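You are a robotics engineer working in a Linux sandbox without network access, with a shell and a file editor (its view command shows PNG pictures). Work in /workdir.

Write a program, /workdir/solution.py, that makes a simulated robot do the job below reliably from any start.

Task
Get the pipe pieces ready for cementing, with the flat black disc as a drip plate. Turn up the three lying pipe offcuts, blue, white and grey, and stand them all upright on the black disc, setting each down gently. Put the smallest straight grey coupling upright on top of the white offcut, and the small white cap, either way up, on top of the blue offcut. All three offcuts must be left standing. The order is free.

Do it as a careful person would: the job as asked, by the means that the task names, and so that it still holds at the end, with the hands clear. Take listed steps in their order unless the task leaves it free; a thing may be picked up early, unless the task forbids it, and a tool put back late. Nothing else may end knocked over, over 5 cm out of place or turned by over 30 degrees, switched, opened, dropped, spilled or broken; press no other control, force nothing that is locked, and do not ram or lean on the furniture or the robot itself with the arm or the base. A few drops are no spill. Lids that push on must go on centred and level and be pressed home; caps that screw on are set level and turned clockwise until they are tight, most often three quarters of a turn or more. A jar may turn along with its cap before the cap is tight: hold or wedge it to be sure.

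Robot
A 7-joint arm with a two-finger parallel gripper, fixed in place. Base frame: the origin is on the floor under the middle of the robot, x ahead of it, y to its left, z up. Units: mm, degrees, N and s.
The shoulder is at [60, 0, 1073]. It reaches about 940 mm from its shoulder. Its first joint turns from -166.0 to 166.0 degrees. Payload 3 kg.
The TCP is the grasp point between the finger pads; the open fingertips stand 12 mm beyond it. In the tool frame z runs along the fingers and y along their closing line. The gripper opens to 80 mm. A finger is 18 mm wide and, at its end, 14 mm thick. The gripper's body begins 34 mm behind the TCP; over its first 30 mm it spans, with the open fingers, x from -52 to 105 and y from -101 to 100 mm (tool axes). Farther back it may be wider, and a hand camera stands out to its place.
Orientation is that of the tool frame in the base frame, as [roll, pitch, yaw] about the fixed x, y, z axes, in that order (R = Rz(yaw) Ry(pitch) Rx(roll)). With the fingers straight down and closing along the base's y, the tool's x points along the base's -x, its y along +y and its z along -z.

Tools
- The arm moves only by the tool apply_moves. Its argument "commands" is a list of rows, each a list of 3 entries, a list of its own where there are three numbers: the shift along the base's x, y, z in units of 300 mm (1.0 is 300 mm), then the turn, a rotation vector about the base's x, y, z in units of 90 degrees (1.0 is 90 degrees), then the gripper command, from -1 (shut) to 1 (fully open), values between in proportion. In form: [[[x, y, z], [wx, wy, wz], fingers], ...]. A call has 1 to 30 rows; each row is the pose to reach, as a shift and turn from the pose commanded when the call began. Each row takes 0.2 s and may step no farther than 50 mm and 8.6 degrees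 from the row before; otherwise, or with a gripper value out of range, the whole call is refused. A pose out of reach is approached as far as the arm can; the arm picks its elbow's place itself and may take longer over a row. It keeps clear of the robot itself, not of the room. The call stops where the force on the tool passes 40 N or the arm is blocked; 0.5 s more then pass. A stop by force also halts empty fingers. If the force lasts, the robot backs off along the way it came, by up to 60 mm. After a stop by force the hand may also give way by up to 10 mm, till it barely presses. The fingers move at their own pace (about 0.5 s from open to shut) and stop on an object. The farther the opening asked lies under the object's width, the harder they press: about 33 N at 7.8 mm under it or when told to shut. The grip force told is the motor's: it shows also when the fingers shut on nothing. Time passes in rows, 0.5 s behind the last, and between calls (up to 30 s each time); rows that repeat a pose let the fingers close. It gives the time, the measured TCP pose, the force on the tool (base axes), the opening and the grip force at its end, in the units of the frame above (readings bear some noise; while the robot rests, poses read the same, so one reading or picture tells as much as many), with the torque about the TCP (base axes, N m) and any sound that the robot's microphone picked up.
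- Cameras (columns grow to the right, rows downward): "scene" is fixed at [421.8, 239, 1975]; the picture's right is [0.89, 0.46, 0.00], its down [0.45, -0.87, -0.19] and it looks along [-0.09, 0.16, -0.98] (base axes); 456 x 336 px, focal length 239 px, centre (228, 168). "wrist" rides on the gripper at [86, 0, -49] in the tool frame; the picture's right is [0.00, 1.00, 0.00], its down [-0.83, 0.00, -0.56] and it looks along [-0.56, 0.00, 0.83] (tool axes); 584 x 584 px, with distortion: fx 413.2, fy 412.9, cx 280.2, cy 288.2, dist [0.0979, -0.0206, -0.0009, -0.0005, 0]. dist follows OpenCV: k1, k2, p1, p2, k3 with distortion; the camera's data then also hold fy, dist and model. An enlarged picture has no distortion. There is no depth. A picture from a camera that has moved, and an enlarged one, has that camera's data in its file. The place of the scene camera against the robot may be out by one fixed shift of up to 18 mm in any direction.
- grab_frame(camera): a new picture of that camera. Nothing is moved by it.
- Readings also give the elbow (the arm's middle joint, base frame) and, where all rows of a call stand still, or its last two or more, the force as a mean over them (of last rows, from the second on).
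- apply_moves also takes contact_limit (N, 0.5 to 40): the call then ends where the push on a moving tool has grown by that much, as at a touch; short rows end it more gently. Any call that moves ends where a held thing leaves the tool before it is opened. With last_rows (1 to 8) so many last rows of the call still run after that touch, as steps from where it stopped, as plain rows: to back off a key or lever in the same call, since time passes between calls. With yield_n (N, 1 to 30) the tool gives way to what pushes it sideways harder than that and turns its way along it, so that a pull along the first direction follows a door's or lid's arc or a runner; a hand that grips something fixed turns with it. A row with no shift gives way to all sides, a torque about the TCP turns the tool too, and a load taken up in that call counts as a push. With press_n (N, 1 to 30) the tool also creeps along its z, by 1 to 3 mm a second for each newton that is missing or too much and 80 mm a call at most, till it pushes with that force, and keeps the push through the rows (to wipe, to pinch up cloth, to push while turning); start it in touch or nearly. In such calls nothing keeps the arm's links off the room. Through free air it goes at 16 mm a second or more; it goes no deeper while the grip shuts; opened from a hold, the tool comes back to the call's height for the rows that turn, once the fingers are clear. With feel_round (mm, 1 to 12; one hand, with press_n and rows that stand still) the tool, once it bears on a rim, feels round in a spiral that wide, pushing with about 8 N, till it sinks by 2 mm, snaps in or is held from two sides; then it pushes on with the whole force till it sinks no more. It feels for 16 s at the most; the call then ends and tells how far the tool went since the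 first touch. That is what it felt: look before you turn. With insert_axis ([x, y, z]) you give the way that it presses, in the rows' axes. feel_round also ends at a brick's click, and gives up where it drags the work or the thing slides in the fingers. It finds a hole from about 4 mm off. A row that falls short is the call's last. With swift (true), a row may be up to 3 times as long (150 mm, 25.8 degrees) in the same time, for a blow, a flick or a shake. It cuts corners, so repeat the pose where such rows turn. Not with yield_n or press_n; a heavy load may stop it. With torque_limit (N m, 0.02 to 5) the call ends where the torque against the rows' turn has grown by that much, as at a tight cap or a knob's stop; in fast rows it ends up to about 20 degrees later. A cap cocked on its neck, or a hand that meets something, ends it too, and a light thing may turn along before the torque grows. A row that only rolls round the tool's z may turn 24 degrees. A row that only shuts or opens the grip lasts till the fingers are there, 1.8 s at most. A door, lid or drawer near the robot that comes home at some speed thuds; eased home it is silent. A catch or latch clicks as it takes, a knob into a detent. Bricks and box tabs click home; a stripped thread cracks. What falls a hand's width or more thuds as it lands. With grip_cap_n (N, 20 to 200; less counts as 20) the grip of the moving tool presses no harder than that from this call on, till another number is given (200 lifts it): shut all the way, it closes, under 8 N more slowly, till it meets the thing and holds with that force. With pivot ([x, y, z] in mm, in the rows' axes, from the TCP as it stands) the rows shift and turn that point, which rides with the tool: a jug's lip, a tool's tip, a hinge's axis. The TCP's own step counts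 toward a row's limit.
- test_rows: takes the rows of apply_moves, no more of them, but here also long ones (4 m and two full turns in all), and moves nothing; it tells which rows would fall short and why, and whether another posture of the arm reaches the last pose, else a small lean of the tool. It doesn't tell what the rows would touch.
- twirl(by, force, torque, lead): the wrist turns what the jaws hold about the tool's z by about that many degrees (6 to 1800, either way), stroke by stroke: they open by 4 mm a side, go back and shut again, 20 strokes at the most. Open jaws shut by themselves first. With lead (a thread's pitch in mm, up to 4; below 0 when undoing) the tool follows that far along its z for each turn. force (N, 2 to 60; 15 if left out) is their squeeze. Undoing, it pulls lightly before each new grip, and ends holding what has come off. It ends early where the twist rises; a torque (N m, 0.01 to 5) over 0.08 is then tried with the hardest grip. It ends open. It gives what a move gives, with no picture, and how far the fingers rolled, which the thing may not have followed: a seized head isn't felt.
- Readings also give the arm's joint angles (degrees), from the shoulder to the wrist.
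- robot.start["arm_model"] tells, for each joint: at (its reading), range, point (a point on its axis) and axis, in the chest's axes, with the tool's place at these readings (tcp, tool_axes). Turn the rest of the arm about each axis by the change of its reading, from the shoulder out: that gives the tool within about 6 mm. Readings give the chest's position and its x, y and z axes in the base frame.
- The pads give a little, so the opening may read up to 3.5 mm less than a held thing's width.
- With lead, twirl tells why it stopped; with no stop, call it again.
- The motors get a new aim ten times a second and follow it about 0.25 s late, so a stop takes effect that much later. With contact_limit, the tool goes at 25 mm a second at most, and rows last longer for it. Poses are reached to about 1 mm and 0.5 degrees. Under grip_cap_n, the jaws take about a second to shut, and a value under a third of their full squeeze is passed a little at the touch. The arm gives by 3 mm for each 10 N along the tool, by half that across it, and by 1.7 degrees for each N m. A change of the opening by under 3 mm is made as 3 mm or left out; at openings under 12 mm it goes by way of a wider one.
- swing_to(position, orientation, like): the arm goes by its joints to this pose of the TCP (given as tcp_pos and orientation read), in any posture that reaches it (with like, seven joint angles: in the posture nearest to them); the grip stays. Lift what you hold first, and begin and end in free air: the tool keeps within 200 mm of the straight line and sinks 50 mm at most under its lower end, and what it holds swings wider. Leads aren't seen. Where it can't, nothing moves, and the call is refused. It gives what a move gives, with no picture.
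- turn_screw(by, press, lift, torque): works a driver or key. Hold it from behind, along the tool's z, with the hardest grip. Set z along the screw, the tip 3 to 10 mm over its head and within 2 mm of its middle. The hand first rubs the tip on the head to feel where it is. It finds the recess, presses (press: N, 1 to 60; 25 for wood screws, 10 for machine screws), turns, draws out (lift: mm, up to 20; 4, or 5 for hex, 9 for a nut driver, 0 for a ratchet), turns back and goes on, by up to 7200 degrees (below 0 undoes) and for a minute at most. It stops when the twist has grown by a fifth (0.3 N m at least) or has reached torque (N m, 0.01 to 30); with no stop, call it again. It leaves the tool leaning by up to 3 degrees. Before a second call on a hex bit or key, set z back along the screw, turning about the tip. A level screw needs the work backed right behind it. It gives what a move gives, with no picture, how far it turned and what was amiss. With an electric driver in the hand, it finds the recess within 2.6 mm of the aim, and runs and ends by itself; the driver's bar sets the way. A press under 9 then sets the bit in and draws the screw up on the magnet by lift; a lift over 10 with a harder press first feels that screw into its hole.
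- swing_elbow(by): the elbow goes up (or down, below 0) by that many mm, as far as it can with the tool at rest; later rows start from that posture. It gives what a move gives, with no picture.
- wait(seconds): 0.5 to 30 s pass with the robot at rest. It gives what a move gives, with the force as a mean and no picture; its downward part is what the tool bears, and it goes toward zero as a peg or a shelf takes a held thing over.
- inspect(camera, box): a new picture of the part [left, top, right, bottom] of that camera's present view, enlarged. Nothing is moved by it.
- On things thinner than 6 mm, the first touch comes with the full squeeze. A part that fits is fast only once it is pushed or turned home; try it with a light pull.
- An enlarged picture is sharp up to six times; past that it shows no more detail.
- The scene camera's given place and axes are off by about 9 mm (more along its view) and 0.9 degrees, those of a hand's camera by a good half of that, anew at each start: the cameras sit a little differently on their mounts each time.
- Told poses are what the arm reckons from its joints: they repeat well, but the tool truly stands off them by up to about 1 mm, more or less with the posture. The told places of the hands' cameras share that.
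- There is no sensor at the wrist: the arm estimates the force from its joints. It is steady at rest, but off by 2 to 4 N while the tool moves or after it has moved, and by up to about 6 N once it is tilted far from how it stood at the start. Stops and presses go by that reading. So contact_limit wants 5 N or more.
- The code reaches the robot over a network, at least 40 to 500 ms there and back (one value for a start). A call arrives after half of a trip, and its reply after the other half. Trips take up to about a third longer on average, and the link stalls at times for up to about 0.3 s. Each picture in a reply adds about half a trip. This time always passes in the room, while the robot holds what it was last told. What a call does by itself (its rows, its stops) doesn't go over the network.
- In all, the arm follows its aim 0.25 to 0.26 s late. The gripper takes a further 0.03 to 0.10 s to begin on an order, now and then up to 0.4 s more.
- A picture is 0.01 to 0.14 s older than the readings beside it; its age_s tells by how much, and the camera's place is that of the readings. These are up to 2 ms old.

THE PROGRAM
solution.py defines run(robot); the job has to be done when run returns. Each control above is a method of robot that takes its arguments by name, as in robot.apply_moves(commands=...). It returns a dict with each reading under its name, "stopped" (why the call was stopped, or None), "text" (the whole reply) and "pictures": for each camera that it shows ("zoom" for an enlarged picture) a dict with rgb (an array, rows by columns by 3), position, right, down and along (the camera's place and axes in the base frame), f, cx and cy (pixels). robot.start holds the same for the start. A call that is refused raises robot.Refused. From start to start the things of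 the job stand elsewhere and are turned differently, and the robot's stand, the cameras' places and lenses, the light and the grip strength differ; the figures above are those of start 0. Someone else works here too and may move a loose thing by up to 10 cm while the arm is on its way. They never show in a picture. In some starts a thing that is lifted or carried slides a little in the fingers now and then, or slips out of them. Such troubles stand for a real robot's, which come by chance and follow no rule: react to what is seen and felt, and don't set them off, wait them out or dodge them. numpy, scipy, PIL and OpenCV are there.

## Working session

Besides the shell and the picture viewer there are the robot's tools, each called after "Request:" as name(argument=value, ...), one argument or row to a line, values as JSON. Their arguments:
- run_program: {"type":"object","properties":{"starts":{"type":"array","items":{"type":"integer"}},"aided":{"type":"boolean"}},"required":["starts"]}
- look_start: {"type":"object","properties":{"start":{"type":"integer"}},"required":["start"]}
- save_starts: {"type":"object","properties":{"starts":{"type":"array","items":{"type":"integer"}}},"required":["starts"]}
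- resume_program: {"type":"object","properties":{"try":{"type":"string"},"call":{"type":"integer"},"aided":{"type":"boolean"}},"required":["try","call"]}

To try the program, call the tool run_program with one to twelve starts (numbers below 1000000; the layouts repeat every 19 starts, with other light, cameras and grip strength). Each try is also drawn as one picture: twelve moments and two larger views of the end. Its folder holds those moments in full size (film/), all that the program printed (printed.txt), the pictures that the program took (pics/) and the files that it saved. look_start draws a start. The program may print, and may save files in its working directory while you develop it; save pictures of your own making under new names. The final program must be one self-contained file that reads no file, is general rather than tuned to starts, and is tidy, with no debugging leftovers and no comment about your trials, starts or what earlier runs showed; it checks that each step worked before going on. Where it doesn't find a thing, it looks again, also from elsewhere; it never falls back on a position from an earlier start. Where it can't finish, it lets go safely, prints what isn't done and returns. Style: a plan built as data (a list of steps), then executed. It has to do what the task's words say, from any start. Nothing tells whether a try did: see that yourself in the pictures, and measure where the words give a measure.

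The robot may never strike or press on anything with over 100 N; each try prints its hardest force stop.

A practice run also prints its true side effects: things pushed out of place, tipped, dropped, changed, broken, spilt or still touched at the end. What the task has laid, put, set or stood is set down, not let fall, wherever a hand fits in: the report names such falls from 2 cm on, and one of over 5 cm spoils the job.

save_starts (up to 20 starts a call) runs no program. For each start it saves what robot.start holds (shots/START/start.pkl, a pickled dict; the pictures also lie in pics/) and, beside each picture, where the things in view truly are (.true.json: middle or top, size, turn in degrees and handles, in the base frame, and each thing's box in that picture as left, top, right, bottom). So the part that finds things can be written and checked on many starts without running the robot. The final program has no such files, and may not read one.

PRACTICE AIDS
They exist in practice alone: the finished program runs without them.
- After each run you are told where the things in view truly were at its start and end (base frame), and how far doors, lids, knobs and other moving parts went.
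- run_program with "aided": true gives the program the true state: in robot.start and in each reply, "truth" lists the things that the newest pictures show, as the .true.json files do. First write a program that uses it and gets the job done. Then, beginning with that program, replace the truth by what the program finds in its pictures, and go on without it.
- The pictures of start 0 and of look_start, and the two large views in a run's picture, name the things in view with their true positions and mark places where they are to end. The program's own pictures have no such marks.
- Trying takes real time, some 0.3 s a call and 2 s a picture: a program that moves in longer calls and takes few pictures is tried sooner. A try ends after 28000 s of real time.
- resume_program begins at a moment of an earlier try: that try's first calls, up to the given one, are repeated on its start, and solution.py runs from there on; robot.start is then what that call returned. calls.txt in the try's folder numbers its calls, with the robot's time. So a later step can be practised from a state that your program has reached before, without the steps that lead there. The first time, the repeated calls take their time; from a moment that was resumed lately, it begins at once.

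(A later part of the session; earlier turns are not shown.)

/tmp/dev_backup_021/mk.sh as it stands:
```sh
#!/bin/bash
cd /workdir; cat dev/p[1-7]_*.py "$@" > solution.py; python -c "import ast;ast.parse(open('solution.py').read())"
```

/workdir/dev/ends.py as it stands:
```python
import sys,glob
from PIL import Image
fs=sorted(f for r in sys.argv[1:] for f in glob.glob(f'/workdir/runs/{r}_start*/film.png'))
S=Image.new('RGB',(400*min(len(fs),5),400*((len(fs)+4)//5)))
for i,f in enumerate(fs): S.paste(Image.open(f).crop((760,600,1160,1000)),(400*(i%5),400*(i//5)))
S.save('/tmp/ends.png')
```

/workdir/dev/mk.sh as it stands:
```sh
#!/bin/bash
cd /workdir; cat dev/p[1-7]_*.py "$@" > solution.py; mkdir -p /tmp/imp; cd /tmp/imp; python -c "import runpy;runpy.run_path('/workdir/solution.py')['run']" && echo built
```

Request:
resume_program(
  try="068_start555",
  call=345,
  aided=true,
)

```text
start 555: the program ran to its end; ended at 1122 s after 326 calls; force stops 0; side effects: none; picture: runs/076_start555/film.png
truly, at the start (base frame, mm): pipe offcut middle [403.0, 318.0, 875.0], turned -45.0 degrees; reactor disc middle [677.0, 484.0, 863.0], turned -59.0 degrees; pipe coupling middle [127.0, 694.0, 884.0], turned -136.0 degrees; pipe offcut middle [530.0, 205.0, 875.0], turned -45.0 degrees; pipe offcut middle [633.0, 67.0, 875.0], turned -45.0 degrees; end cap middle [598.0, 112.0, 868.0], turned 135.0 degrees
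truly, at the end (base frame, mm): pipe offcut middle [636.0, 501.0, 917.0], turned -148.0 degrees; reactor disc middle [677.0, 484.0, 863.0], turned -59.0 degrees; pipe coupling middle [639.0, 501.0, 987.0], turned 85.0 degrees; pipe offcut middle [699.0, 501.0, 907.0], turned -7.0 degrees; pipe offcut middle [684.0, 439.0, 932.0], turned 20.0 degrees; end cap middle [684.0, 442.0, 1005.0], turned -36.0 degrees; flare nut middle [732.0, 506.0, 1214.0], turned 101.0 degrees; small parts bin middle [732.0, 506.0, 1230.0], turned -135.0 degrees; cable gland middle [654.0, 583.0, 1219.0], turned 168.0 degrees; small parts bin middle [654.0, 583.0, 1230.0], turned -135.0 degrees; thread tape middle [810.0, 428.0, 1212.0], turned -19.0 degrees; small parts bin middle [810.0, 428.0, 1230.0], turned -135.0 degrees; thread tape middle [499.0, 739.0, 1182.0], turned 169.0 degrees; small parts bin middle [499.0, 739.0, 1200.0], turned -135.0 degrees; pipe elbow middle [347.0, 623.0, 883.0], turned -122.0 degrees; flare nut middle [421.0, 817.0, 1184.0], turned -155.0 degrees
robot time 1121.6 pictures 54
```

```bash
cd /workdir && d=$(ls -d runs/*_start555 | tail -1); echo $d; grep "BEFORE\|RAKE\|TRUTH\|TROUBLE\|GRIP\|BLOCKER\|WAY" $d/moves.txt | cut -c1-170
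```

```text
runs/076_start555
  WAY 0 [-0.99 -0.16  0.  ] {'tilt': 91, 'yaw': 100.0}
  WAY 1 [-0.99 -0.15  0.  ] {'tilt': 91, 'yaw': 100.0}
  GRIP None
  BLOCKER None
  BEFORE [109.0, 724.0, 878.0] 100.0 91 seen [108.5 723.9 877.3] [-0.99 -0.15  0.  ] wall -5.5
  RAKE [121. 725. 906. -21. -40.   0.] [ 27. -10.   0.] (True, 0.0)
  TRUTH moved smallest coupling [109.0, 724.0, 878.0] -> [112.0, 710.0, 879.0] 88
  WAY 0 [-0.96 -0.28  0.  ] {'tilt': 88, 'yaw': -68.0}
  GRIP None
  BLOCKER None
  BEFORE [112.0, 710.0, 879.0] -68.0 88 seen [113.2 709.5 877.3] [-0.96 -0.28  0.  ] wall -19.7
  RAKE [118. 709. 909. 121.  10.  20.] [ 61. -15.   0.] (True, 0.0)
  TRUTH moved smallest coupling [112.0, 710.0, 879.0] -> [117.0, 710.0, 879.0] 88
  WAY 0 [-0.98 -0.2   0.  ] {'tilt': 88, 'yaw': -74.0}
  GRIP None
  BLOCKER None
  BEFORE [117.0, 710.0, 879.0] -74.0 88 seen [117.6 710.2 877.3] [-0.98 -0.2   0.  ] wall -21.8
  RAKE [127. 714. 905. 131.  10.   0.] [ 19. -22.   0.] (True, 0.0)
  TRUTH moved smallest coupling [117.0, 710.0, 879.0] -> [130.0, 698.0, 879.0] 88
  WAY 0 [-0.96 -0.27  0.  ] {'tilt': 92, 'yaw': -76.0}
  GRIP (Grip(lean=-75, depth=11.5, opening=50.0, askew=True, lift=0.0), array([136., 696., 880., 167.,  15.,   0.]))
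  TRUTH moved smallest coupling [129.0, 697.0, 879.0] -> [123.0, 699.0, 879.0] 89
  WAY 0 [-0.97  0.24  0.  ] {'tilt': 92, 'yaw': -105.0}
  WAY 0 [-0.97  0.24  0.  ] {'tilt': 92, 'yaw': -105.0}
  GRIP (Grip(lean=38, depth=7.799999999999999, opening=37.0, askew=False, lift=0.0), array([448., 315., 877., -14., -52.,   0.]))
  WAY 0 [0. 0. 1.] {'tilt': 180, 'yaw': 115.0}
  WAY -1 [0. 0. 1.] {'tilt': 180, 'yaw': 115.0}
  GRIP (Grip(lean=39, depth=1.1142857142857143, opening=36.0, askew=False, lift=0.0), array([446., 316., 898., 204.,  39.,   0.]))
  WAY -1 [ 0.1  -0.99  0.  ] {'tilt': 92, 'yaw': -174.0}
  GRIP (Grip(lean=42, depth=11.142857142857142, opening=42.0, askew=False, lift=0.0), array([501., 327., 877.,  96., -48.,   0.]))
  TRUTH moved smallest coupling [635.0, 501.0, 988.0] -> [639.0, 501.0, 987.0] 2
  GRIP (Grip(lean=-38, depth=np.float64(-1.497082321211586), opening=48.0, askew=False, lift=0.0), array([598., 111., 877.,  -3., -38.,   0.]))
```

```bash
cd /workdir && dev/mk.sh && cp solution.py dev/solution_run077.py && mkdir -p dev/old11 && cp dev/p[1-7]_*.py dev/old11/ && grep -c "SPY\|truth" solution.py; (python dev/fake.py 100 8 > /tmp/a.txt 2>&1 & python dev/fake.py 108 8 > /tmp/b.txt 2>&1; wait); cat /tmp/a.txt /tmp/b.txt | cut -c1-200
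```

```text
built
0
100 OK   calls 185 tests 34 swings 0 minj6 21 cpu 13 [] ['moved grey offcut', 'slip blue offcut'] {}
101 OK   calls 157 tests 28 swings 0 minj6 29 cpu 9 [] [] {}
102 OK   calls 253 tests 43 swings 0 minj6 14 cpu 69 ['hand'] ['moved smallest coupling', 'rake', 'rake', 'rake'] {}
103 OK   calls 154 tests 29 swings 0 minj6 20 cpu 9 [] ['moved white cap'] {}
104 OK   calls 175 tests 32 swings 0 minj6 25 cpu 9 [] ['moved grey offcut'] {}
105 OK   calls 201 tests 38 swings 1 minj6 11 cpu 11 [] ['slip white cap'] {}
106 OK   calls 253 tests 43 swings 1 minj6 27 cpu 16 [] ['slip grey offcut', 'moved black disc', 'slip smallest coupling'] {}
107 OK   calls 182 tests 35 swings 0 minj6 36 cpu 12 [] ['moved white offcut'] {}
108 OK   calls 159 tests 29 swings 0 minj6 5 cpu 12 [] ['moved grey offcut'] {}
109 OK   calls 172 tests 30 swings 1 minj6 25 cpu 9 [] [] {}
110 OK   calls 155 tests 28 swings 0 minj6 16 cpu 9 [] [] {}
111 OK   calls 196 tests 36 swings 1 minj6 16 cpu 14 [] ['moved smallest coupling'] {}
112 OK   calls 155 tests 28 swings 0 minj6 17 cpu 9 [] [] {}
113 OK   calls 230 tests 44 swings 0 minj6 28 cpu 31 [] ['slip white offcut', 'slip white offcut', 'moved smallest coupling', 'rake'] {}
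114 OK   calls 183 tests 35 swings 0 minj6 19 cpu 11 [] ['moved grey offcut', 'slip grey offcut'] {}
115 OK   calls 194 tests 37 swings 1 minj6 7 cpu 17 [] ['moved white offcut', 'rake'] {}
```

Request:
run_program(
  starts=[557,558,559,560,561],
)

```text
start 557: the program ran to its end; ended at 598 s after 337 calls; force stops 0; side effects: none; picture: runs/077_start557/film.png
truly, at the start (base frame, mm): pipe offcut middle [474.0, 247.0, 875.0], turned -45.0 degrees; reactor disc middle [692.0, 298.0, 863.0], turned 99.0 degrees; pipe coupling middle [198.0, 623.0, 884.0], turned -136.0 degrees; pipe offcut middle [601.0, 134.0, 875.0], turned -45.0 degrees; pipe offcut middle [704.0, -4.0, 875.0], turned -45.0 degrees; end cap middle [521.0, 76.0, 868.0], turned 74.0 degrees
truly, at the end (base frame, mm): pipe offcut middle [655.0, 323.0, 917.0], turned -1.0 degrees; reactor disc middle [692.0, 298.0, 863.0], turned 99.0 degrees; pipe coupling middle [654.0, 323.0, 987.0], turned 128.0 degrees; pipe offcut middle [716.0, 312.0, 907.0], turned 40.0 degrees; pipe offcut middle [686.0, 255.0, 932.0], turned -20.0 degrees; end cap middle [687.0, 257.0, 1005.0], turned 22.0 degrees; small parts bin middle [803.0, 435.0, 1230.0], turned -135.0 degrees; small parts bin middle [880.0, 357.0, 1230.0], turned -135.0 degrees; small parts bin middle [725.0, 513.0, 1230.0], turned -135.0 degrees
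Trying again: the views for the camera's calibration disagree.
Trying again: the blue offcut is no longer in the fingers.
Trying again: the blue offcut is no longer in the fingers.

start 558: the program ran to its end; ended at 495 s after 308 calls; force stops 0; side effects: none; picture: runs/077_start558/film.png
truly, at the start (base frame, mm): pipe offcut middle [560.0, -110.0, 875.0], turned -90.0 degrees; reactor disc middle [914.0, -189.0, 863.0], turned -174.0 degrees; pipe coupling middle [631.0, 351.0, 884.0], turned 179.0 degrees; pipe offcut middle [570.0, -280.0, 875.0], turned -90.0 degrees; pipe offcut middle [545.0, -450.0, 875.0], turned -90.0 degrees; end cap middle [578.0, -355.0, 868.0], turned 81.0 degrees
truly, at the end (base frame, mm): pipe offcut middle [900.0, -147.0, 917.0], turned -130.0 degrees; reactor disc middle [914.0, -189.0, 863.0], turned -174.0 degrees; pipe coupling middle [900.0, -149.0, 987.0], turned 93.0 degrees; pipe offcut middle [939.0, -194.0, 907.0], turned -88.0 degrees; pipe offcut middle [881.0, -222.0, 932.0], turned -43.0 degrees; end cap middle [882.0, -221.0, 1005.0], turned -94.0 degrees; flare nut middle [925.0, -210.0, 1214.0], turned 56.0 degrees; small parts bin middle [925.0, -210.0, 1230.0], turned -180.0 degrees; cable gland middle [925.0, -100.0, 1219.0], turned 123.0 degrees; small parts bin middle [925.0, -100.0, 1230.0], turned -180.0 degrees; small parts bin middle [925.0, -320.0, 1230.0], turned -180.0 degrees; thread tape middle [925.0, 120.0, 1182.0], turned 124.0 degrees; small parts bin middle [925.0, 120.0, 1200.0], turned -180.0 degrees; pipe elbow middle [736.0, 145.0, 883.0], turned -167.0 degrees; small parts bin middle [925.0, 230.0, 1200.0], turned -180.0 degrees
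Trying again: the arm fell short of a pose.
Trying again: the arm fell short of a pose.
Trying again: the smallest coupling has moved.

start 559: the program ran to its end; ended at 407 s after 247 calls; force stops 0; side effects: none; picture: runs/077_start559/film.png
truly, at the start (base frame, mm): pipe offcut middle [509.0, 283.0, 875.0], turned -45.0 degrees; reactor disc middle [824.0, 199.0, 863.0], turned 44.0 degrees; pipe coupling middle [233.0, 659.0, 884.0], turned -136.0 degrees; pipe offcut middle [636.0, 170.0, 875.0], turned -45.0 degrees; pipe offcut middle [739.0, 32.0, 875.0], turned -45.0 degrees; end cap middle [550.0, 125.0, 868.0], turned -113.0 degrees
truly, at the end (base frame, mm): pipe offcut middle [795.0, 230.0, 917.0], turned -28.0 degrees; reactor disc middle [824.0, 199.0, 863.0], turned 44.0 degrees; pipe coupling middle [797.0, 229.0, 987.0], turned 120.0 degrees; pipe offcut middle [852.0, 208.0, 907.0], turned -1.0 degrees; pipe offcut middle [810.0, 156.0, 932.0], turned -168.0 degrees; end cap middle [812.0, 158.0, 1005.0], turned 154.0 degrees; thread tape middle [916.0, 393.0, 1212.0], turned -19.0 degrees; small parts bin middle [916.0, 393.0, 1230.0], turned -135.0 degrees; flare nut middle [838.0, 470.0, 1214.0], turned 101.0 degrees; small parts bin middle [838.0, 470.0, 1230.0], turned -135.0 degrees
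Trying again: the blue offcut has moved.

start 560: the program ran to its end; ended at 450 s after 234 calls; force stops 0; side effects: none; picture: runs/077_start560/film.png
truly, at the start (base frame, mm): pipe offcut middle [438.0, 283.0, 875.0], turned -45.0 degrees; reactor disc middle [805.0, 151.0, 863.0], turned 18.0 degrees; pipe coupling middle [163.0, 659.0, 884.0], turned -136.0 degrees; pipe offcut middle [566.0, 170.0, 875.0], turned -45.0 degrees; pipe offcut middle [668.0, 32.0, 875.0], turned -45.0 degrees; end cap middle [575.0, 363.0, 868.0], turned -31.0 degrees; parts tray middle [283.0, 594.0, 915.0], turned -132.0 degrees; pipe coupling middle [220.0, 615.0, 892.0], turned -131.0 degrees; pipe coupling middle [129.0, 610.0, 887.0], turned -121.0 degrees; small parts bin middle [534.0, 704.0, 1200.0], turned -135.0 degrees; thread tape middle [534.0, 704.0, 1182.0], turned 169.0 degrees; small parts bin middle [456.0, 781.0, 1200.0], turned -135.0 degrees; pipe elbow middle [382.0, 588.0, 883.0], turned -122.0 degrees; pipe elbow middle [318.0, 655.0, 880.0], turned -138.0 degrees
truly, at the end (base frame, mm): pipe offcut middle [774.0, 185.0, 917.0], turned -31.0 degrees; reactor disc middle [805.0, 151.0, 863.0], turned 18.0 degrees; pipe coupling middle [775.0, 184.0, 987.0], turned 82.0 degrees; pipe offcut middle [834.0, 157.0, 907.0], turned -3.0 degrees; pipe offcut middle [791.0, 109.0, 932.0], turned 8.0 degrees; end cap middle [792.0, 111.0, 1005.0], turned -96.0 degrees; thread tape middle [845.0, 393.0, 1212.0], turned -19.0 degrees; small parts bin middle [845.0, 393.0, 1230.0], turned -135.0 degrees; flare nut middle [767.0, 470.0, 1214.0], turned 101.0 degrees; small parts bin middle [767.0, 470.0, 1230.0], turned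 -135.0 degrees

start 561: the program ran to its end; ended at 1049 s after 621 calls; force stops 0; side effects: none; picture: runs/077_start561/film.png
truly, at the start (base frame, mm): pipe offcut middle [403.0, 247.0, 875.0], turned -45.0 degrees; reactor disc middle [861.0, 233.0, 863.0], turned -136.0 degrees; pipe coupling middle [127.0, 623.0, 884.0], turned -136.0 degrees; pipe offcut middle [530.0, 134.0, 875.0], turned -45.0 degrees; pipe offcut middle [633.0, -4.0, 875.0], turned -45.0 degrees; end cap middle [350.0, 281.0, 868.0], turned -161.0 degrees
truly, at the end (base frame, mm): pipe offcut middle [827.0, 261.0, 917.0], turned -26.0 degrees; reactor disc middle [861.0, 233.0, 863.0], turned -136.0 degrees; pipe coupling middle [826.0, 261.0, 987.0], turned 175.0 degrees; pipe offcut middle [888.0, 238.0, 907.0], turned -13.0 degrees; pipe offcut middle [838.0, 190.0, 932.0], turned -1.0 degrees; end cap middle [839.0, 192.0, 1005.0], turned 124.0 degrees; thread tape middle [810.0, 357.0, 1212.0], turned -19.0 degrees; small parts bin middle [810.0, 357.0, 1230.0], turned -135.0 degrees; flare nut middle [732.0, 435.0, 1214.0], turned 101.0 degrees; small parts bin middle [732.0, 435.0, 1230.0], turned -135.0 degrees
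Trying again: the smallest coupling is no longer in the fingers.
Trying again: the smallest coupling is no longer in the fingers.
Trying again: the smallest coupling is no longer in the fingers.
Trying again: the smallest coupling is no longer in the fingers.
Trying again: the smallest coupling is no longer in the fingers.
```

```bash
cd /workdir && cmp solution.py dev/solution_run077.py && echo same; wc -l solution.py; python dev/ends.py 077
```

```text
same
1973 solution.py
```

View /tmp/ends.png

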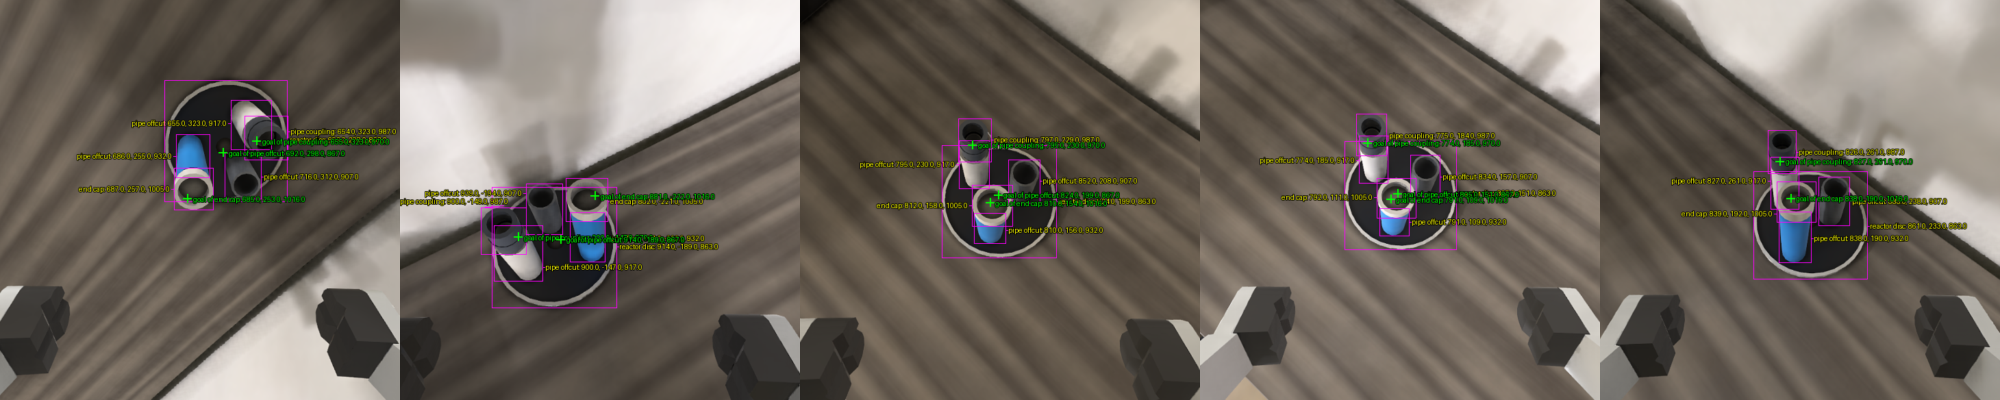

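Request:
run_program(
  starts=[562,563,564,565,566],
)

```text
start 562: the program ran to its end; ended at 380 s after 251 calls; force stops 0; side effects: none; picture: runs/078_start562/film.png
truly, at the start (base frame, mm): pipe offcut middle [368.0, 283.0, 875.0], turned -45.0 degrees; reactor disc middle [631.0, 275.0, 863.0], turned -13.0 degrees; pipe coupling middle [92.0, 659.0, 884.0], turned -136.0 degrees; pipe offcut middle [495.0, 170.0, 875.0], turned -45.0 degrees; pipe offcut middle [598.0, 32.0, 875.0], turned -45.0 degrees; end cap middle [544.0, 98.0, 868.0], turned -138.0 degrees
truly, at the end (base frame, mm): pipe offcut middle [594.0, 300.0, 917.0], turned -1.0 degrees; reactor disc middle [631.0, 275.0, 863.0], turned -13.0 degrees; pipe coupling middle [595.0, 299.0, 987.0], turned 78.0 degrees; pipe offcut middle [659.0, 287.0, 907.0], turned 56.0 degrees; pipe offcut middle [629.0, 231.0, 932.0], turned 52.0 degrees; end cap middle [629.0, 233.0, 1005.0], turned 158.0 degrees; flare nut middle [696.0, 470.0, 1214.0], turned 101.0 degrees; small parts bin middle [697.0, 470.0, 1230.0], turned -135.0 degrees; cable gland middle [619.0, 548.0, 1219.0], turned 168.0 degrees; small parts bin middle [619.0, 548.0, 1230.0], turned -135.0 degrees
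Trying again: the smallest coupling has moved.

start 563: the program ran to its end; ended at 367 s after 246 calls; force stops 0; side effects: none; picture: runs/078_start563/film.png
truly, at the start (base frame, mm): pipe offcut middle [510.0, -110.0, 875.0], turned -90.0 degrees; reactor disc middle [684.0, -300.0, 863.0], turned 41.0 degrees; pipe coupling middle [581.0, 350.0, 884.0], turned 178.0 degrees; pipe offcut middle [520.0, -280.0, 875.0], turned -90.0 degrees; pipe offcut middle [495.0, -450.0, 875.0], turned -90.0 degrees; end cap middle [425.0, 19.0, 868.0], turned 79.0 degrees; small parts bin middle [875.0, -100.0, 1230.0], turned 180.0 degrees; cable gland middle [875.0, -100.0, 1219.0], turned 123.0 degrees; small parts bin middle [875.0, -210.0, 1230.0], turned 180.0 degrees; flare nut middle [875.0, -210.0, 1214.0], turned 56.0 degrees; small parts bin middle [875.0, 120.0, 1200.0], turned 180.0 degrees; small parts bin middle [875.0, -320.0, 1230.0], turned 180.0 degrees; thread tape middle [875.0, -320.0, 1212.0], turned -64.0 degrees; pipe elbow middle [686.0, 145.0, 883.0], turned -167.0 degrees
truly, at the end (base frame, mm): pipe offcut middle [678.0, -255.0, 917.0], turned -68.0 degrees; reactor disc middle [684.0, -300.0, 863.0], turned 41.0 degrees; pipe coupling middle [679.0, -257.0, 987.0], turned 77.0 degrees; pipe offcut middle [704.0, -311.0, 907.0], turned 8.0 degrees; pipe offcut middle [642.0, -316.0, 932.0], turned 0.0 degrees; end cap middle [644.0, -316.0, 1005.0], turned 36.0 degrees; thread tape middle [875.0, -320.0, 1212.0], turned -64.0 degrees; small parts bin middle [875.0, -320.0, 1230.0], turned 180.0 degrees; flare nut middle [875.0, -210.0, 1214.0], turned 56.0 degrees; small parts bin middle [875.0, -210.0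, 1230.0], turned 180.0 degrees; cable gland middle [875.0, -100.0, 1219.0], turned 123.0 degrees; small parts bin middle [875.0, -100.0, 1230.0], turned 180.0 degrees
Trying again: the white cap has moved.

start 564: the program ran to its end; ended at 488 s after 286 calls; force stops 0; side effects: none; picture: runs/078_start564/film.png
truly, at the start (base frame, mm): pipe offcut middle [474.0, 247.0, 875.0], turned -45.0 degrees; reactor disc middle [795.0, 259.0, 863.0], turned -105.0 degrees; pipe coupling middle [198.0, 623.0, 884.0], turned -136.0 degrees; pipe offcut middle [601.0, 134.0, 875.0], turned -45.0 degrees; pipe offcut middle [704.0, -4.0, 875.0], turned -45.0 degrees; end cap middle [639.0, 217.0, 868.0], turned -42.0 degrees
truly, at the end (base frame, mm): pipe offcut middle [761.0, 289.0, 917.0], turned -23.0 degrees; reactor disc middle [795.0, 259.0, 863.0], turned -105.0 degrees; pipe coupling middle [762.0, 288.0, 987.0], turned 161.0 degrees; pipe offcut middle [823.0, 271.0, 907.0], turned 5.0 degrees; pipe offcut middle [785.0, 215.0, 932.0], turned 17.0 degrees; end cap middle [787.0, 217.0, 1005.0], turned -141.0 degrees; small parts bin middle [725.0, 513.0, 1230.0], turned -135.0 degrees
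Trying again: the white cap is no longer in the fingers.
Trying again: the white cap is no longer in the fingers.

start 565: the program ran to its end; ended at 751 s after 502 calls; force stops 0; side effects: none; picture: runs/078_start565/film.png
truly, at the start (base frame, mm): pipe offcut middle [297.0, 354.0, 875.0], turned -45.0 degrees; reactor disc middle [757.0, 322.0, 863.0], turned -133.0 degrees; pipe coupling middle [21.0, 729.0, 884.0], turned -136.0 degrees; pipe offcut middle [424.0, 240.0, 875.0], turned -45.0 degrees; pipe offcut middle [527.0, 103.0, 875.0], turned -45.0 degrees; end cap middle [488.0, 325.0, 868.0], turned -153.0 degrees; cable gland middle [548.0, 619.0, 1219.0], turned 168.0 degrees; small parts bin middle [548.0, 619.0, 1230.0], turned -135.0 degrees; flare nut middle [626.0, 541.0, 1214.0], turned 101.0 degrees; small parts bin middle [626.0, 541.0, 1230.0], turned -135.0 degrees
truly, at the end (base frame, mm): pipe offcut middle [720.0, 349.0, 917.0], turned -17.0 degrees; reactor disc middle [757.0, 322.0, 863.0], turned -133.0 degrees; pipe coupling middle [721.0, 347.0, 987.0], turned 44.0 degrees; pipe offcut middle [783.0, 336.0, 907.0], turned 10.0 degrees; pipe offcut middle [753.0, 280.0, 932.0], turned 130.0 degrees; end cap middle [753.0, 281.0, 1005.0], turned 90.0 degrees; thread tape middle [704.0, 463.0, 1212.0], turned -19.0 degrees; small parts bin middle [704.0, 463.0, 1230.0], turned -135.0 degrees; flare nut middle [626.0, 541.0, 1214.0], turned 101.0 degrees; small parts bin middle [626.0, 541.0, 1230.0], turned -135.0 degrees
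Trying again: the blue offcut is no longer in the fingers.
Trying again: the smallest coupling is no longer in the fingers.
Trying again: the smallest coupling is no longer in the fingers.
Trying again: the white cap is no longer in the fingers.
Trying again: the white cap is no longer in the fingers.

start 566: the program ran to its end; ended at 397 s after 223 calls; force stops 0; side effects: none; picture: runs/078_start566/film.png
truly, at the start (base frame, mm): pipe offcut middle [560.0, -160.0, 875.0], turned -90.0 degrees; reactor disc middle [818.0, -453.0, 863.0], turned 117.0 degrees; pipe coupling middle [631.0, 301.0, 884.0], turned 179.0 degrees; pipe offcut middle [570.0, -330.0, 875.0], turned -90.0 degrees; pipe offcut middle [545.0, -500.0, 875.0], turned -90.0 degrees; end cap middle [650.0, -327.0, 868.0], turned -34.0 degrees
truly, at the end (base frame, mm): pipe offcut middle [818.0, -410.0, 917.0], turned -163.0 degrees; reactor disc middle [818.0, -453.0, 863.0], turned 117.0 degrees; pipe coupling middle [818.0, -412.0, 987.0], turned 4.0 degrees; pipe offcut middle [841.0, -467.0, 907.0], turned -150.0 degrees; pipe offcut middle [779.0, -475.0, 932.0], turned 116.0 degrees; end cap middle [782.0, -473.0, 1005.0], turned 66.0 degrees; small parts bin middle [925.0, -370.0, 1230.0], turned -180.0 degrees; flare nut middle [925.0, -260.0, 1214.0], turned 56.0 degrees; small parts bin middle [925.0, -260.0, 1230.0], turned -180.0 degrees; cable gland middle [925.0, -150.0, 1219.0], turned 123.0 degrees; small parts bin middle [925.0, -150.0, 1230.0], turned -180.0 degrees
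```

```bash
cd /workdir && python dev/ends.py 078 && for s in 562 563 564 565 566; do echo "== $s"; cat runs/078_start$s/printed.txt; done
```

```text
== 562
Trying again: the smallest coupling has moved.
== 563
Trying again: the white cap has moved.
== 564
Trying again: the white cap is no longer in the fingers.
Trying again: the white cap is no longer in the fingers.
== 565
Trying again: the blue offcut is no longer in the fingers.
Trying again: the smallest coupling is no longer in the fingers.
Trying again: the smallest coupling is no longer in the fingers.
Trying again: the white cap is no longer in the fingers.
Trying again: the white cap is no longer in the fingers.
== 566
```

View /tmp/ends.png

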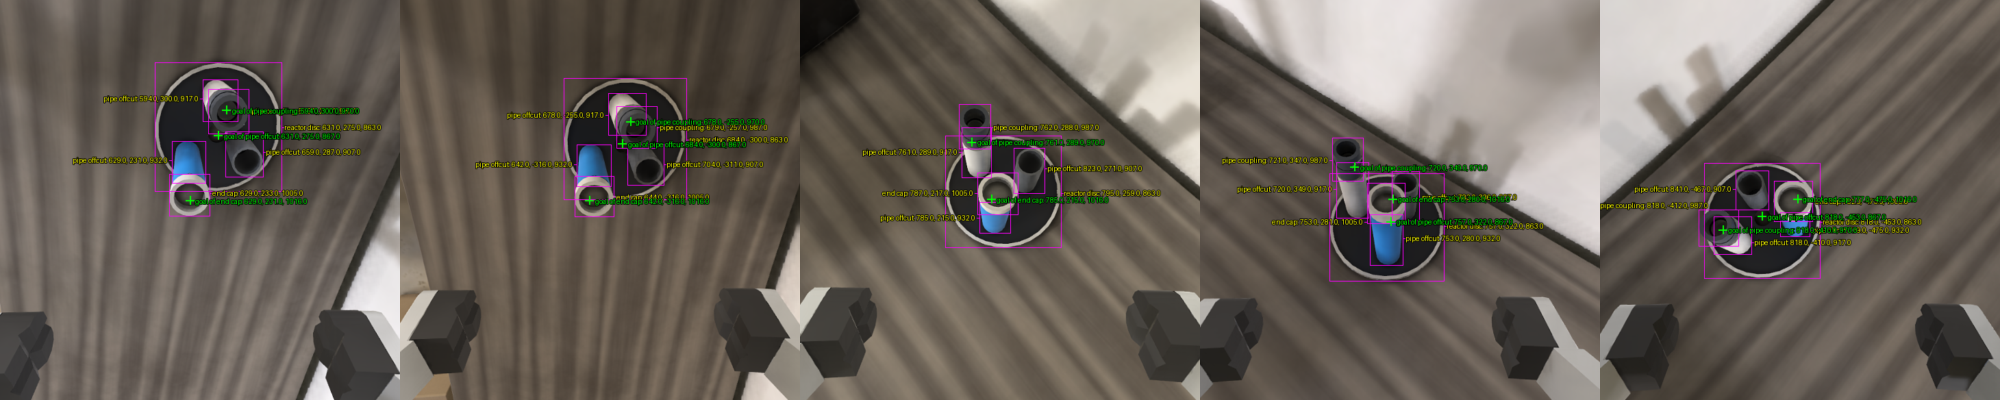

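Request:
run_program(
  starts=[567,568,569,570,571],
)

```text
start 567: the program ran to its end; ended at 380 s after 232 calls; force stops 0; side effects: none; picture: runs/079_start567/film.png
truly, at the start (base frame, mm): pipe offcut middle [438.0, 212.0, 875.0], turned -45.0 degrees; reactor disc middle [719.0, 296.0, 863.0], turned -94.0 degrees; pipe coupling middle [163.0, 588.0, 884.0], turned -136.0 degrees; pipe offcut middle [566.0, 99.0, 875.0], turned -45.0 degrees; pipe offcut middle [668.0, -39.0, 875.0], turned -45.0 degrees; end cap middle [544.0, -30.0, 868.0], turned 58.0 degrees; small parts bin middle [534.0, 633.0, 1200.0], turned -135.0 degrees; thread tape middle [534.0, 633.0, 1182.0], turned 169.0 degrees; small parts bin middle [456.0, 711.0, 1200.0], turned -135.0 degrees; parts tray middle [283.0, 523.0, 915.0], turned -132.0 degrees; pipe coupling middle [220.0, 545.0, 892.0], turned -131.0 degrees; pipe elbow middle [382.0, 517.0, 883.0], turned -122.0 degrees; pipe coupling middle [129.0, 540.0, 887.0], turned -121.0 degrees; pipe elbow middle [318.0, 584.0, 880.0], turned -138.0 degrees; small parts bin middle [689.0, 477.0, 1230.0], turned -135.0 degrees; cable gland middle [689.0, 477.0, 1219.0], turned 168.0 degrees
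truly, at the end (base frame, mm): pipe offcut middle [682.0, 324.0, 917.0], turned -3.0 degrees; reactor disc middle [719.0, 296.0, 863.0], turned -94.0 degrees; pipe coupling middle [684.0, 324.0, 987.0], turned 105.0 degrees; pipe offcut middle [746.0, 308.0, 907.0], turned 24.0 degrees; pipe offcut middle [715.0, 253.0, 932.0], turned 36.0 degrees; end cap middle [716.0, 255.0, 1005.0], turned -7.0 degrees; small parts bin middle [767.0, 400.0, 1230.0], turned -135.0 degrees; cable gland middle [689.0, 477.0, 1219.0], turned 168.0 degrees; small parts bin middle [689.0, 477.0, 1230.0], turned -135.0 degrees

start 568: the program ran to its end; ended at 639 s after 361 calls; force stops 0; side effects: none; picture: runs/079_start568/film.png
truly, at the start (base frame, mm): pipe offcut middle [509.0, 283.0, 875.0], turned -45.0 degrees; reactor disc middle [768.0, 301.0, 863.0], turned -21.0 degrees; pipe coupling middle [233.0, 659.0, 884.0], turned -136.0 degrees; pipe offcut middle [636.0, 170.0, 875.0], turned -45.0 degrees; pipe offcut middle [739.0, 32.0, 875.0], turned -45.0 degrees; end cap middle [589.0, 374.0, 868.0], turned -50.0 degrees
truly, at the end (base frame, mm): pipe offcut middle [732.0, 328.0, 917.0], turned -19.0 degrees; reactor disc middle [768.0, 301.0, 863.0], turned -22.0 degrees; pipe coupling middle [733.0, 328.0, 987.0], turned 136.0 degrees; pipe offcut middle [795.0, 312.0, 907.0], turned 8.0 degrees; pipe offcut middle [762.0, 257.0, 932.0], turned -160.0 degrees; end cap middle [762.0, 258.0, 1005.0], turned -84.0 degrees; thread tape middle [916.0, 393.0, 1212.0], turned -19.0 degrees; small parts bin middle [916.0, 393.0, 1230.0], turned -135.0 degrees; small parts bin middle [838.0, 470.0, 1230.0], turned -135.0 degrees
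Trying again: the views for the camera's calibration disagree.
Trying again: the white offcut is no longer in the fingers.
Trying again: the white cap is no longer in the fingers.

start 569: the program ran to its end; ended at 448 s after 252 calls; force stops 0; side effects: none; picture: runs/079_start569/film.png
truly, at the start (base frame, mm): pipe offcut middle [403.0, 248.0, 875.0], turned -45.0 degrees; reactor disc middle [675.0, 359.0, 863.0], turned 12.0 degrees; pipe coupling middle [127.0, 623.0, 884.0], turned -136.0 degrees; pipe offcut middle [530.0, 134.0, 875.0], turned -45.0 degrees; pipe offcut middle [633.0, -3.0, 875.0], turned -45.0 degrees; end cap middle [626.0, 109.0, 868.0], turned 128.0 degrees
truly, at the end (base frame, mm): pipe offcut middle [634.0, 382.0, 917.0], turned -161.0 degrees; reactor disc middle [675.0, 359.0, 863.0], turned 12.0 degrees; pipe coupling middle [635.0, 382.0, 987.0], turned 107.0 degrees; pipe offcut middle [716.0, 330.0, 907.0], turned -2.0 degrees; pipe offcut middle [653.0, 320.0, 932.0], turned 27.0 degrees; end cap middle [655.0, 321.0, 1005.0], turned 40.0 degrees; thread tape middle [810.0, 357.0, 1212.0], turned -19.0 degrees; small parts bin middle [810.0, 357.0, 1230.0], turned -135.0 degrees; flare nut middle [732.0, 435.0, 1214.0], turned 101.0 degrees; small parts bin middle [732.0, 435.0, 1230.0], turned -135.0 degrees; cable gland middle [654.0, 513.0, 1219.0], turned 168.0 degrees; small parts bin middle [654.0, 513.0, 1230.0], turned -135.0 degrees
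Trying again: the arm fell short of a pose.
Trying again: the white offcut is no longer in the fingers.

start 570: the program ran to its end; ended at 474 s after 274 calls; force stops 0; side effects: none; picture: runs/079_start570/film.png
truly, at the start (base frame, mm): pipe offcut middle [474.0, 318.0, 875.0], turned -45.0 degrees; reactor disc middle [699.0, 397.0, 863.0], turned 31.0 degrees; pipe coupling middle [198.0, 694.0, 884.0], turned -136.0 degrees; pipe offcut middle [601.0, 205.0, 875.0], turned -45.0 degrees; pipe offcut middle [704.0, 67.0, 875.0], turned -45.0 degrees; end cap middle [650.0, 91.0, 868.0], turned 6.0 degrees; pipe coupling middle [256.0, 651.0, 892.0], turned -131.0 degrees; parts tray middle [318.0, 629.0, 915.0], turned -132.0 degrees; pipe coupling middle [164.0, 646.0, 887.0], turned -121.0 degrees; pipe elbow middle [418.0, 623.0, 883.0], turned -122.0 degrees; pipe elbow middle [354.0, 690.0, 880.0], turned -138.0 degrees; pipe elbow middle [269.0, 755.0, 877.0], turned -126.0 degrees; flare nut middle [491.0, 817.0, 1184.0], turned -155.0 degrees; small parts bin middle [491.0, 817.0, 1200.0], turned -135.0 degrees; thread tape middle [569.0, 739.0, 1182.0], turned 169.0 degrees; small parts bin middle [569.0, 739.0, 1200.0], turned -135.0 degrees
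truly, at the end (base frame, mm): pipe offcut middle [659.0, 418.0, 917.0], turned -10.0 degrees; reactor disc middle [699.0, 397.0, 863.0], turned 31.0 degrees; pipe coupling middle [662.0, 416.0, 987.0], turned 141.0 degrees; pipe offcut middle [724.0, 413.0, 907.0], turned -163.0 degrees; pipe offcut middle [700.0, 353.0, 932.0], turned 29.0 degrees; end cap middle [700.0, 356.0, 1005.0], turned -79.0 degrees; thread tape middle [880.0, 428.0, 1212.0], turned -19.0 degrees; small parts bin middle [880.0, 428.0, 1230.0], turned -135.0 degrees; flare nut middle [803.0, 506.0, 1214.0], turned 101.0 degrees; small parts bin middle [803.0, 506.0, 1230.0], turned -135.0 degrees; cable gland middle [725.0, 583.0, 1219.0], turned 168.0 degrees; small parts bin middle [725.0, 583.0, 1230.0], turned -135.0 degrees
Trying again: the grey offcut is no longer in the fingers.
Trying again: the grey offcut is no longer in the fingers.

start 571: the program ran to its end; ended at 372 s after 230 calls; force stops 0; side effects: none; picture: runs/079_start571/film.png
truly, at the start (base frame, mm): pipe offcut middle [438.0, 354.0, 875.0], turned -45.0 degrees; reactor disc middle [617.0, 482.0, 863.0], turned 40.0 degrees; pipe coupling middle [163.0, 729.0, 884.0], turned -136.0 degrees; pipe offcut middle [566.0, 240.0, 875.0], turned -45.0 degrees; pipe offcut middle [668.0, 103.0, 875.0], turned -45.0 degrees; end cap middle [518.0, 403.0, 868.0], turned -21.0 degrees; flare nut middle [767.0, 541.0, 1214.0], turned 101.0 degrees; small parts bin middle [767.0, 541.0, 1230.0], turned -135.0 degrees; thread tape middle [845.0, 463.0, 1212.0], turned -19.0 degrees; small parts bin middle [845.0, 463.0, 1230.0], turned -135.0 degrees; cable gland middle [689.0, 619.0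, 1219.0], turned 168.0 degrees; small parts bin middle [689.0, 619.0, 1230.0], turned -135.0 degrees
truly, at the end (base frame, mm): pipe offcut middle [573.0, 496.0, 917.0], turned 14.0 degrees; reactor disc middle [617.0, 482.0, 863.0], turned 40.0 degrees; pipe coupling middle [575.0, 495.0, 987.0], turned 149.0 degrees; pipe offcut middle [638.0, 501.0, 907.0], turned 41.0 degrees; pipe offcut middle [625.0, 438.0, 932.0], turned 38.0 degrees; end cap middle [626.0, 440.0, 1005.0], turned 14.0 degrees; flare nut middle [767.0, 541.0, 1214.0], turned 101.0 degrees; small parts bin middle [767.0, 541.0, 1230.0], turned -135.0 degrees; thread tape middle [845.0, 463.0, 1212.0], turned -19.0 degrees; small parts bin middle [845.0, 463.0, 1230.0], turned -135.0 degrees; cable gland middle [689.0, 619.0, 1219.0], turned 168.0 degrees; small parts bin middle [689.0, 619.0, 1230.0], turned -135.0 degrees; thread tape middle [534.0, 774.0, 1182.0], turned 169.0 degrees; small parts bin middle [534.0, 774.0, 1200.0], turned -135.0 degrees
```

Request:
run_program(
  starts=[572,573,574,575],
)

```text
start 572: the program ran to its end; ended at 1440 s after 955 calls; force stops 0; side effects: coupling tipped; picture: runs/080_start572/film.png
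truly, at the start (base frame, mm): pipe offcut middle [510.0, -110.0, 875.0], turned -90.0 degrees; reactor disc middle [844.0, -178.0, 863.0], turned -145.0 degrees; pipe coupling middle [581.0, 350.0, 884.0], turned 178.0 degrees; pipe offcut middle [520.0, -280.0, 875.0], turned -90.0 degrees; pipe offcut middle [495.0, -450.0, 875.0], turned -90.0 degrees; end cap middle [436.0, -166.0, 868.0], turned -4.0 degrees; pipe coupling middle [523.0, 340.0, 887.0], turned -166.0 degrees; pipe coupling middle [591.0, 279.0, 892.0], turned -176.0 degrees; parts tray middle [620.0, 220.0, 915.0], turned -177.0 degrees; pipe elbow middle [688.0, 238.0, 880.0], turned 177.0 degrees; pipe elbow middle [674.0, 343.0, 877.0], turned -171.0 degrees; pipe elbow middle [686.0, 145.0, 883.0], turned -167.0 degrees; small parts bin middle [875.0, 230.0, 1200.0], turned 180.0 degrees; flare nut middle [875.0, 230.0, 1184.0], turned 160.0 degrees; small parts bin middle [875.0, 340.0, 1200.0], turned 180.0 degrees; small parts bin middle [875.0, 120.0, 1200.0], turned 180.0 degrees
truly, at the end (base frame, mm): pipe offcut middle [830.0, -135.0, 917.0], turned -42.0 degrees; reactor disc middle [844.0, -178.0, 863.0], turned -145.0 degrees; pipe coupling middle [628.0, -173.0, 874.0], turned -47.0 degrees; pipe offcut middle [873.0, -186.0, 907.0], turned 150.0 degrees; pipe offcut middle [819.0, -204.0, 932.0], turned 32.0 degrees; end cap middle [818.0, -205.0, 1005.0], turned -164.0 degrees; cable gland middle [875.0, -100.0, 1219.0], turned 123.0 degrees; small parts bin middle [875.0, -100.0, 1230.0], turned 180.0 degrees; flare nut middle [875.0, -210.0, 1214.0], turned 56.0 degrees; small parts bin middle [875.0, -210.0, 1230.0], turned 180.0 degrees; thread tape middle [875.0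, -320.0, 1212.0], turned -64.0 degrees; small parts bin middle [875.0, -320.0, 1230.0], turned 180.0 degrees; thread tape middle [875.0, 120.0, 1182.0], turned 124.0 degrees; small parts bin middle [875.0, 120.0, 1200.0], turned 180.0 degrees; pipe elbow middle [686.0, 145.0, 883.0], turned -167.0 degrees; flare nut middle [875.0, 230.0, 1184.0], turned 160.0 degrees
Trying again: the grey offcut is no longer in the fingers.
Trying again: the arm fell short of a pose.
Trying again: the arm fell short of a pose.
Trying again: the arm fell short of a pose.
Trying again: the arm fell short of a pose.
Trying again: the blue offcut is no longer in the fingers.
Trying again: the smallest coupling is no longer in the fingers.
Trying again: the smallest coupling is no longer in the fingers.
Trying again: the smallest coupling was not found.
Trying again: the smallest coupling was not found.
Trying again: the smallest coupling is no longer in the fingers.
Trying again: the white cap is no longer in the fingers.
Not done: the smallest coupling is not seen standing on the white offcut.

start 573: the program ran to its end; ended at 412 s after 233 calls; force stops 0; side effects: none; picture: runs/080_start573/film.png
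truly, at the start (base frame, mm): pipe offcut middle [438.0, 283.0, 875.0], turned -45.0 degrees; reactor disc middle [893.0, 219.0, 863.0], turned -66.0 degrees; pipe coupling middle [163.0, 659.0, 884.0], turned -136.0 degrees; pipe offcut middle [566.0, 170.0, 875.0], turned -45.0 degrees; pipe offcut middle [668.0, 32.0, 875.0], turned -45.0 degrees; end cap middle [480.0, 207.0, 868.0], turned -140.0 degrees
truly, at the end (base frame, mm): pipe offcut middle [862.0, 250.0, 917.0], turned -117.0 degrees; reactor disc middle [893.0, 219.0, 863.0], turned -66.0 degrees; pipe coupling middle [861.0, 249.0, 987.0], turned 70.0 degrees; pipe offcut middle [922.0, 226.0, 907.0], turned -105.0 degrees; pipe offcut middle [881.0, 177.0, 932.0], turned -18.0 degrees; end cap middle [881.0, 179.0, 1005.0], turned 26.0 degrees; thread tape middle [845.0, 393.0, 1212.0], turned -19.0 degrees; small parts bin middle [845.0, 393.0, 1230.0], turned -135.0 degrees; flare nut middle [767.0, 470.0, 1214.0], turned 101.0 degrees; small parts bin middle [767.0, 470.0, 1230.0], turned -135.0 degrees; cable gland middle [689.0, 548.0, 1219.0], turned 168.0 degrees; small parts bin middle [689.0, 548.0, 1230.0], turned -135.0 degrees

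start 574: the program ran to its end; ended at 406 s after 254 calls; force stops 0; side effects: none; picture: runs/080_start574/film.png
truly, at the start (base frame, mm): pipe offcut middle [403.0, 318.0, 875.0], turned -45.0 degrees; reactor disc middle [677.0, 484.0, 863.0], turned -59.0 degrees; pipe coupling middle [127.0, 694.0, 884.0], turned -136.0 degrees; pipe offcut middle [530.0, 205.0, 875.0], turned -45.0 degrees; pipe offcut middle [633.0, 67.0, 875.0], turned -45.0 degrees; end cap middle [598.0, 112.0, 868.0], turned 135.0 degrees
truly, at the end (base frame, mm): pipe offcut middle [635.0, 501.0, 917.0], turned -5.0 degrees; reactor disc middle [677.0, 484.0, 863.0], turned -59.0 degrees; pipe coupling middle [638.0, 500.0, 987.0], turned 117.0 degrees; pipe offcut middle [700.0, 501.0, 907.0], turned -8.0 degrees; pipe offcut middle [683.0, 438.0, 932.0], turned 20.0 degrees; end cap middle [684.0, 440.0, 1005.0], turned 24.0 degrees; thread tape middle [810.0, 428.0, 1212.0], turned -19.0 degrees; small parts bin middle [810.0, 428.0, 1230.0], turned -135.0 degrees; flare nut middle [732.0, 506.0, 1214.0], turned 101.0 degrees; small parts bin middle [732.0, 506.0, 1230.0], turned -135.0 degrees; cable gland middle [654.0, 583.0, 1219.0], turned 168.0 degrees; small parts bin middle [654.0, 583.0, 1230.0], turned -135.0 degrees; small parts bin middle [499.0, 739.0, 1200.0], turned -135.0 degrees
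Trying again: the smallest coupling has moved.

start 575: the program ran to its end; ended at 380 s after 229 calls; force stops 0; side effects: none; picture: runs/080_start575/film.png
truly, at the start (base frame, mm): pipe offcut middle [438.0, 283.0, 875.0], turned -45.0 degrees; reactor disc middle [767.0, 320.0, 863.0], turned 17.0 degrees; pipe coupling middle [163.0, 659.0, 884.0], turned -136.0 degrees; pipe offcut middle [566.0, 170.0, 875.0], turned -45.0 degrees; pipe offcut middle [668.0, 32.0, 875.0], turned -45.0 degrees; end cap middle [608.0, 100.0, 868.0], turned 81.0 degrees
truly, at the end (base frame, mm): pipe offcut middle [730.0, 347.0, 917.0], turned -18.0 degrees; reactor disc middle [767.0, 320.0, 863.0], turned 17.0 degrees; pipe coupling middle [730.0, 346.0, 987.0], turned 28.0 degrees; pipe offcut middle [794.0, 332.0, 907.0], turned 9.0 degrees; pipe offcut middle [762.0, 276.0, 932.0], turned 21.0 degrees; end cap middle [763.0, 277.0, 1005.0], turned -13.0 degrees; thread tape middle [845.0, 392.0, 1212.0], turned -19.0 degrees; small parts bin middle [845.0, 392.0, 1230.0], turned -135.0 degrees; flare nut middle [767.0, 470.0, 1214.0], turned 101.0 degrees; small parts bin middle [767.0, 470.0, 1230.0], turned -135.0 degrees; cable gland middle [689.0, 548.0, 1219.0], turned 168.0 degrees; small parts bin middle [689.0, 548.0, 1230.0], turned -135.0 degrees
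```

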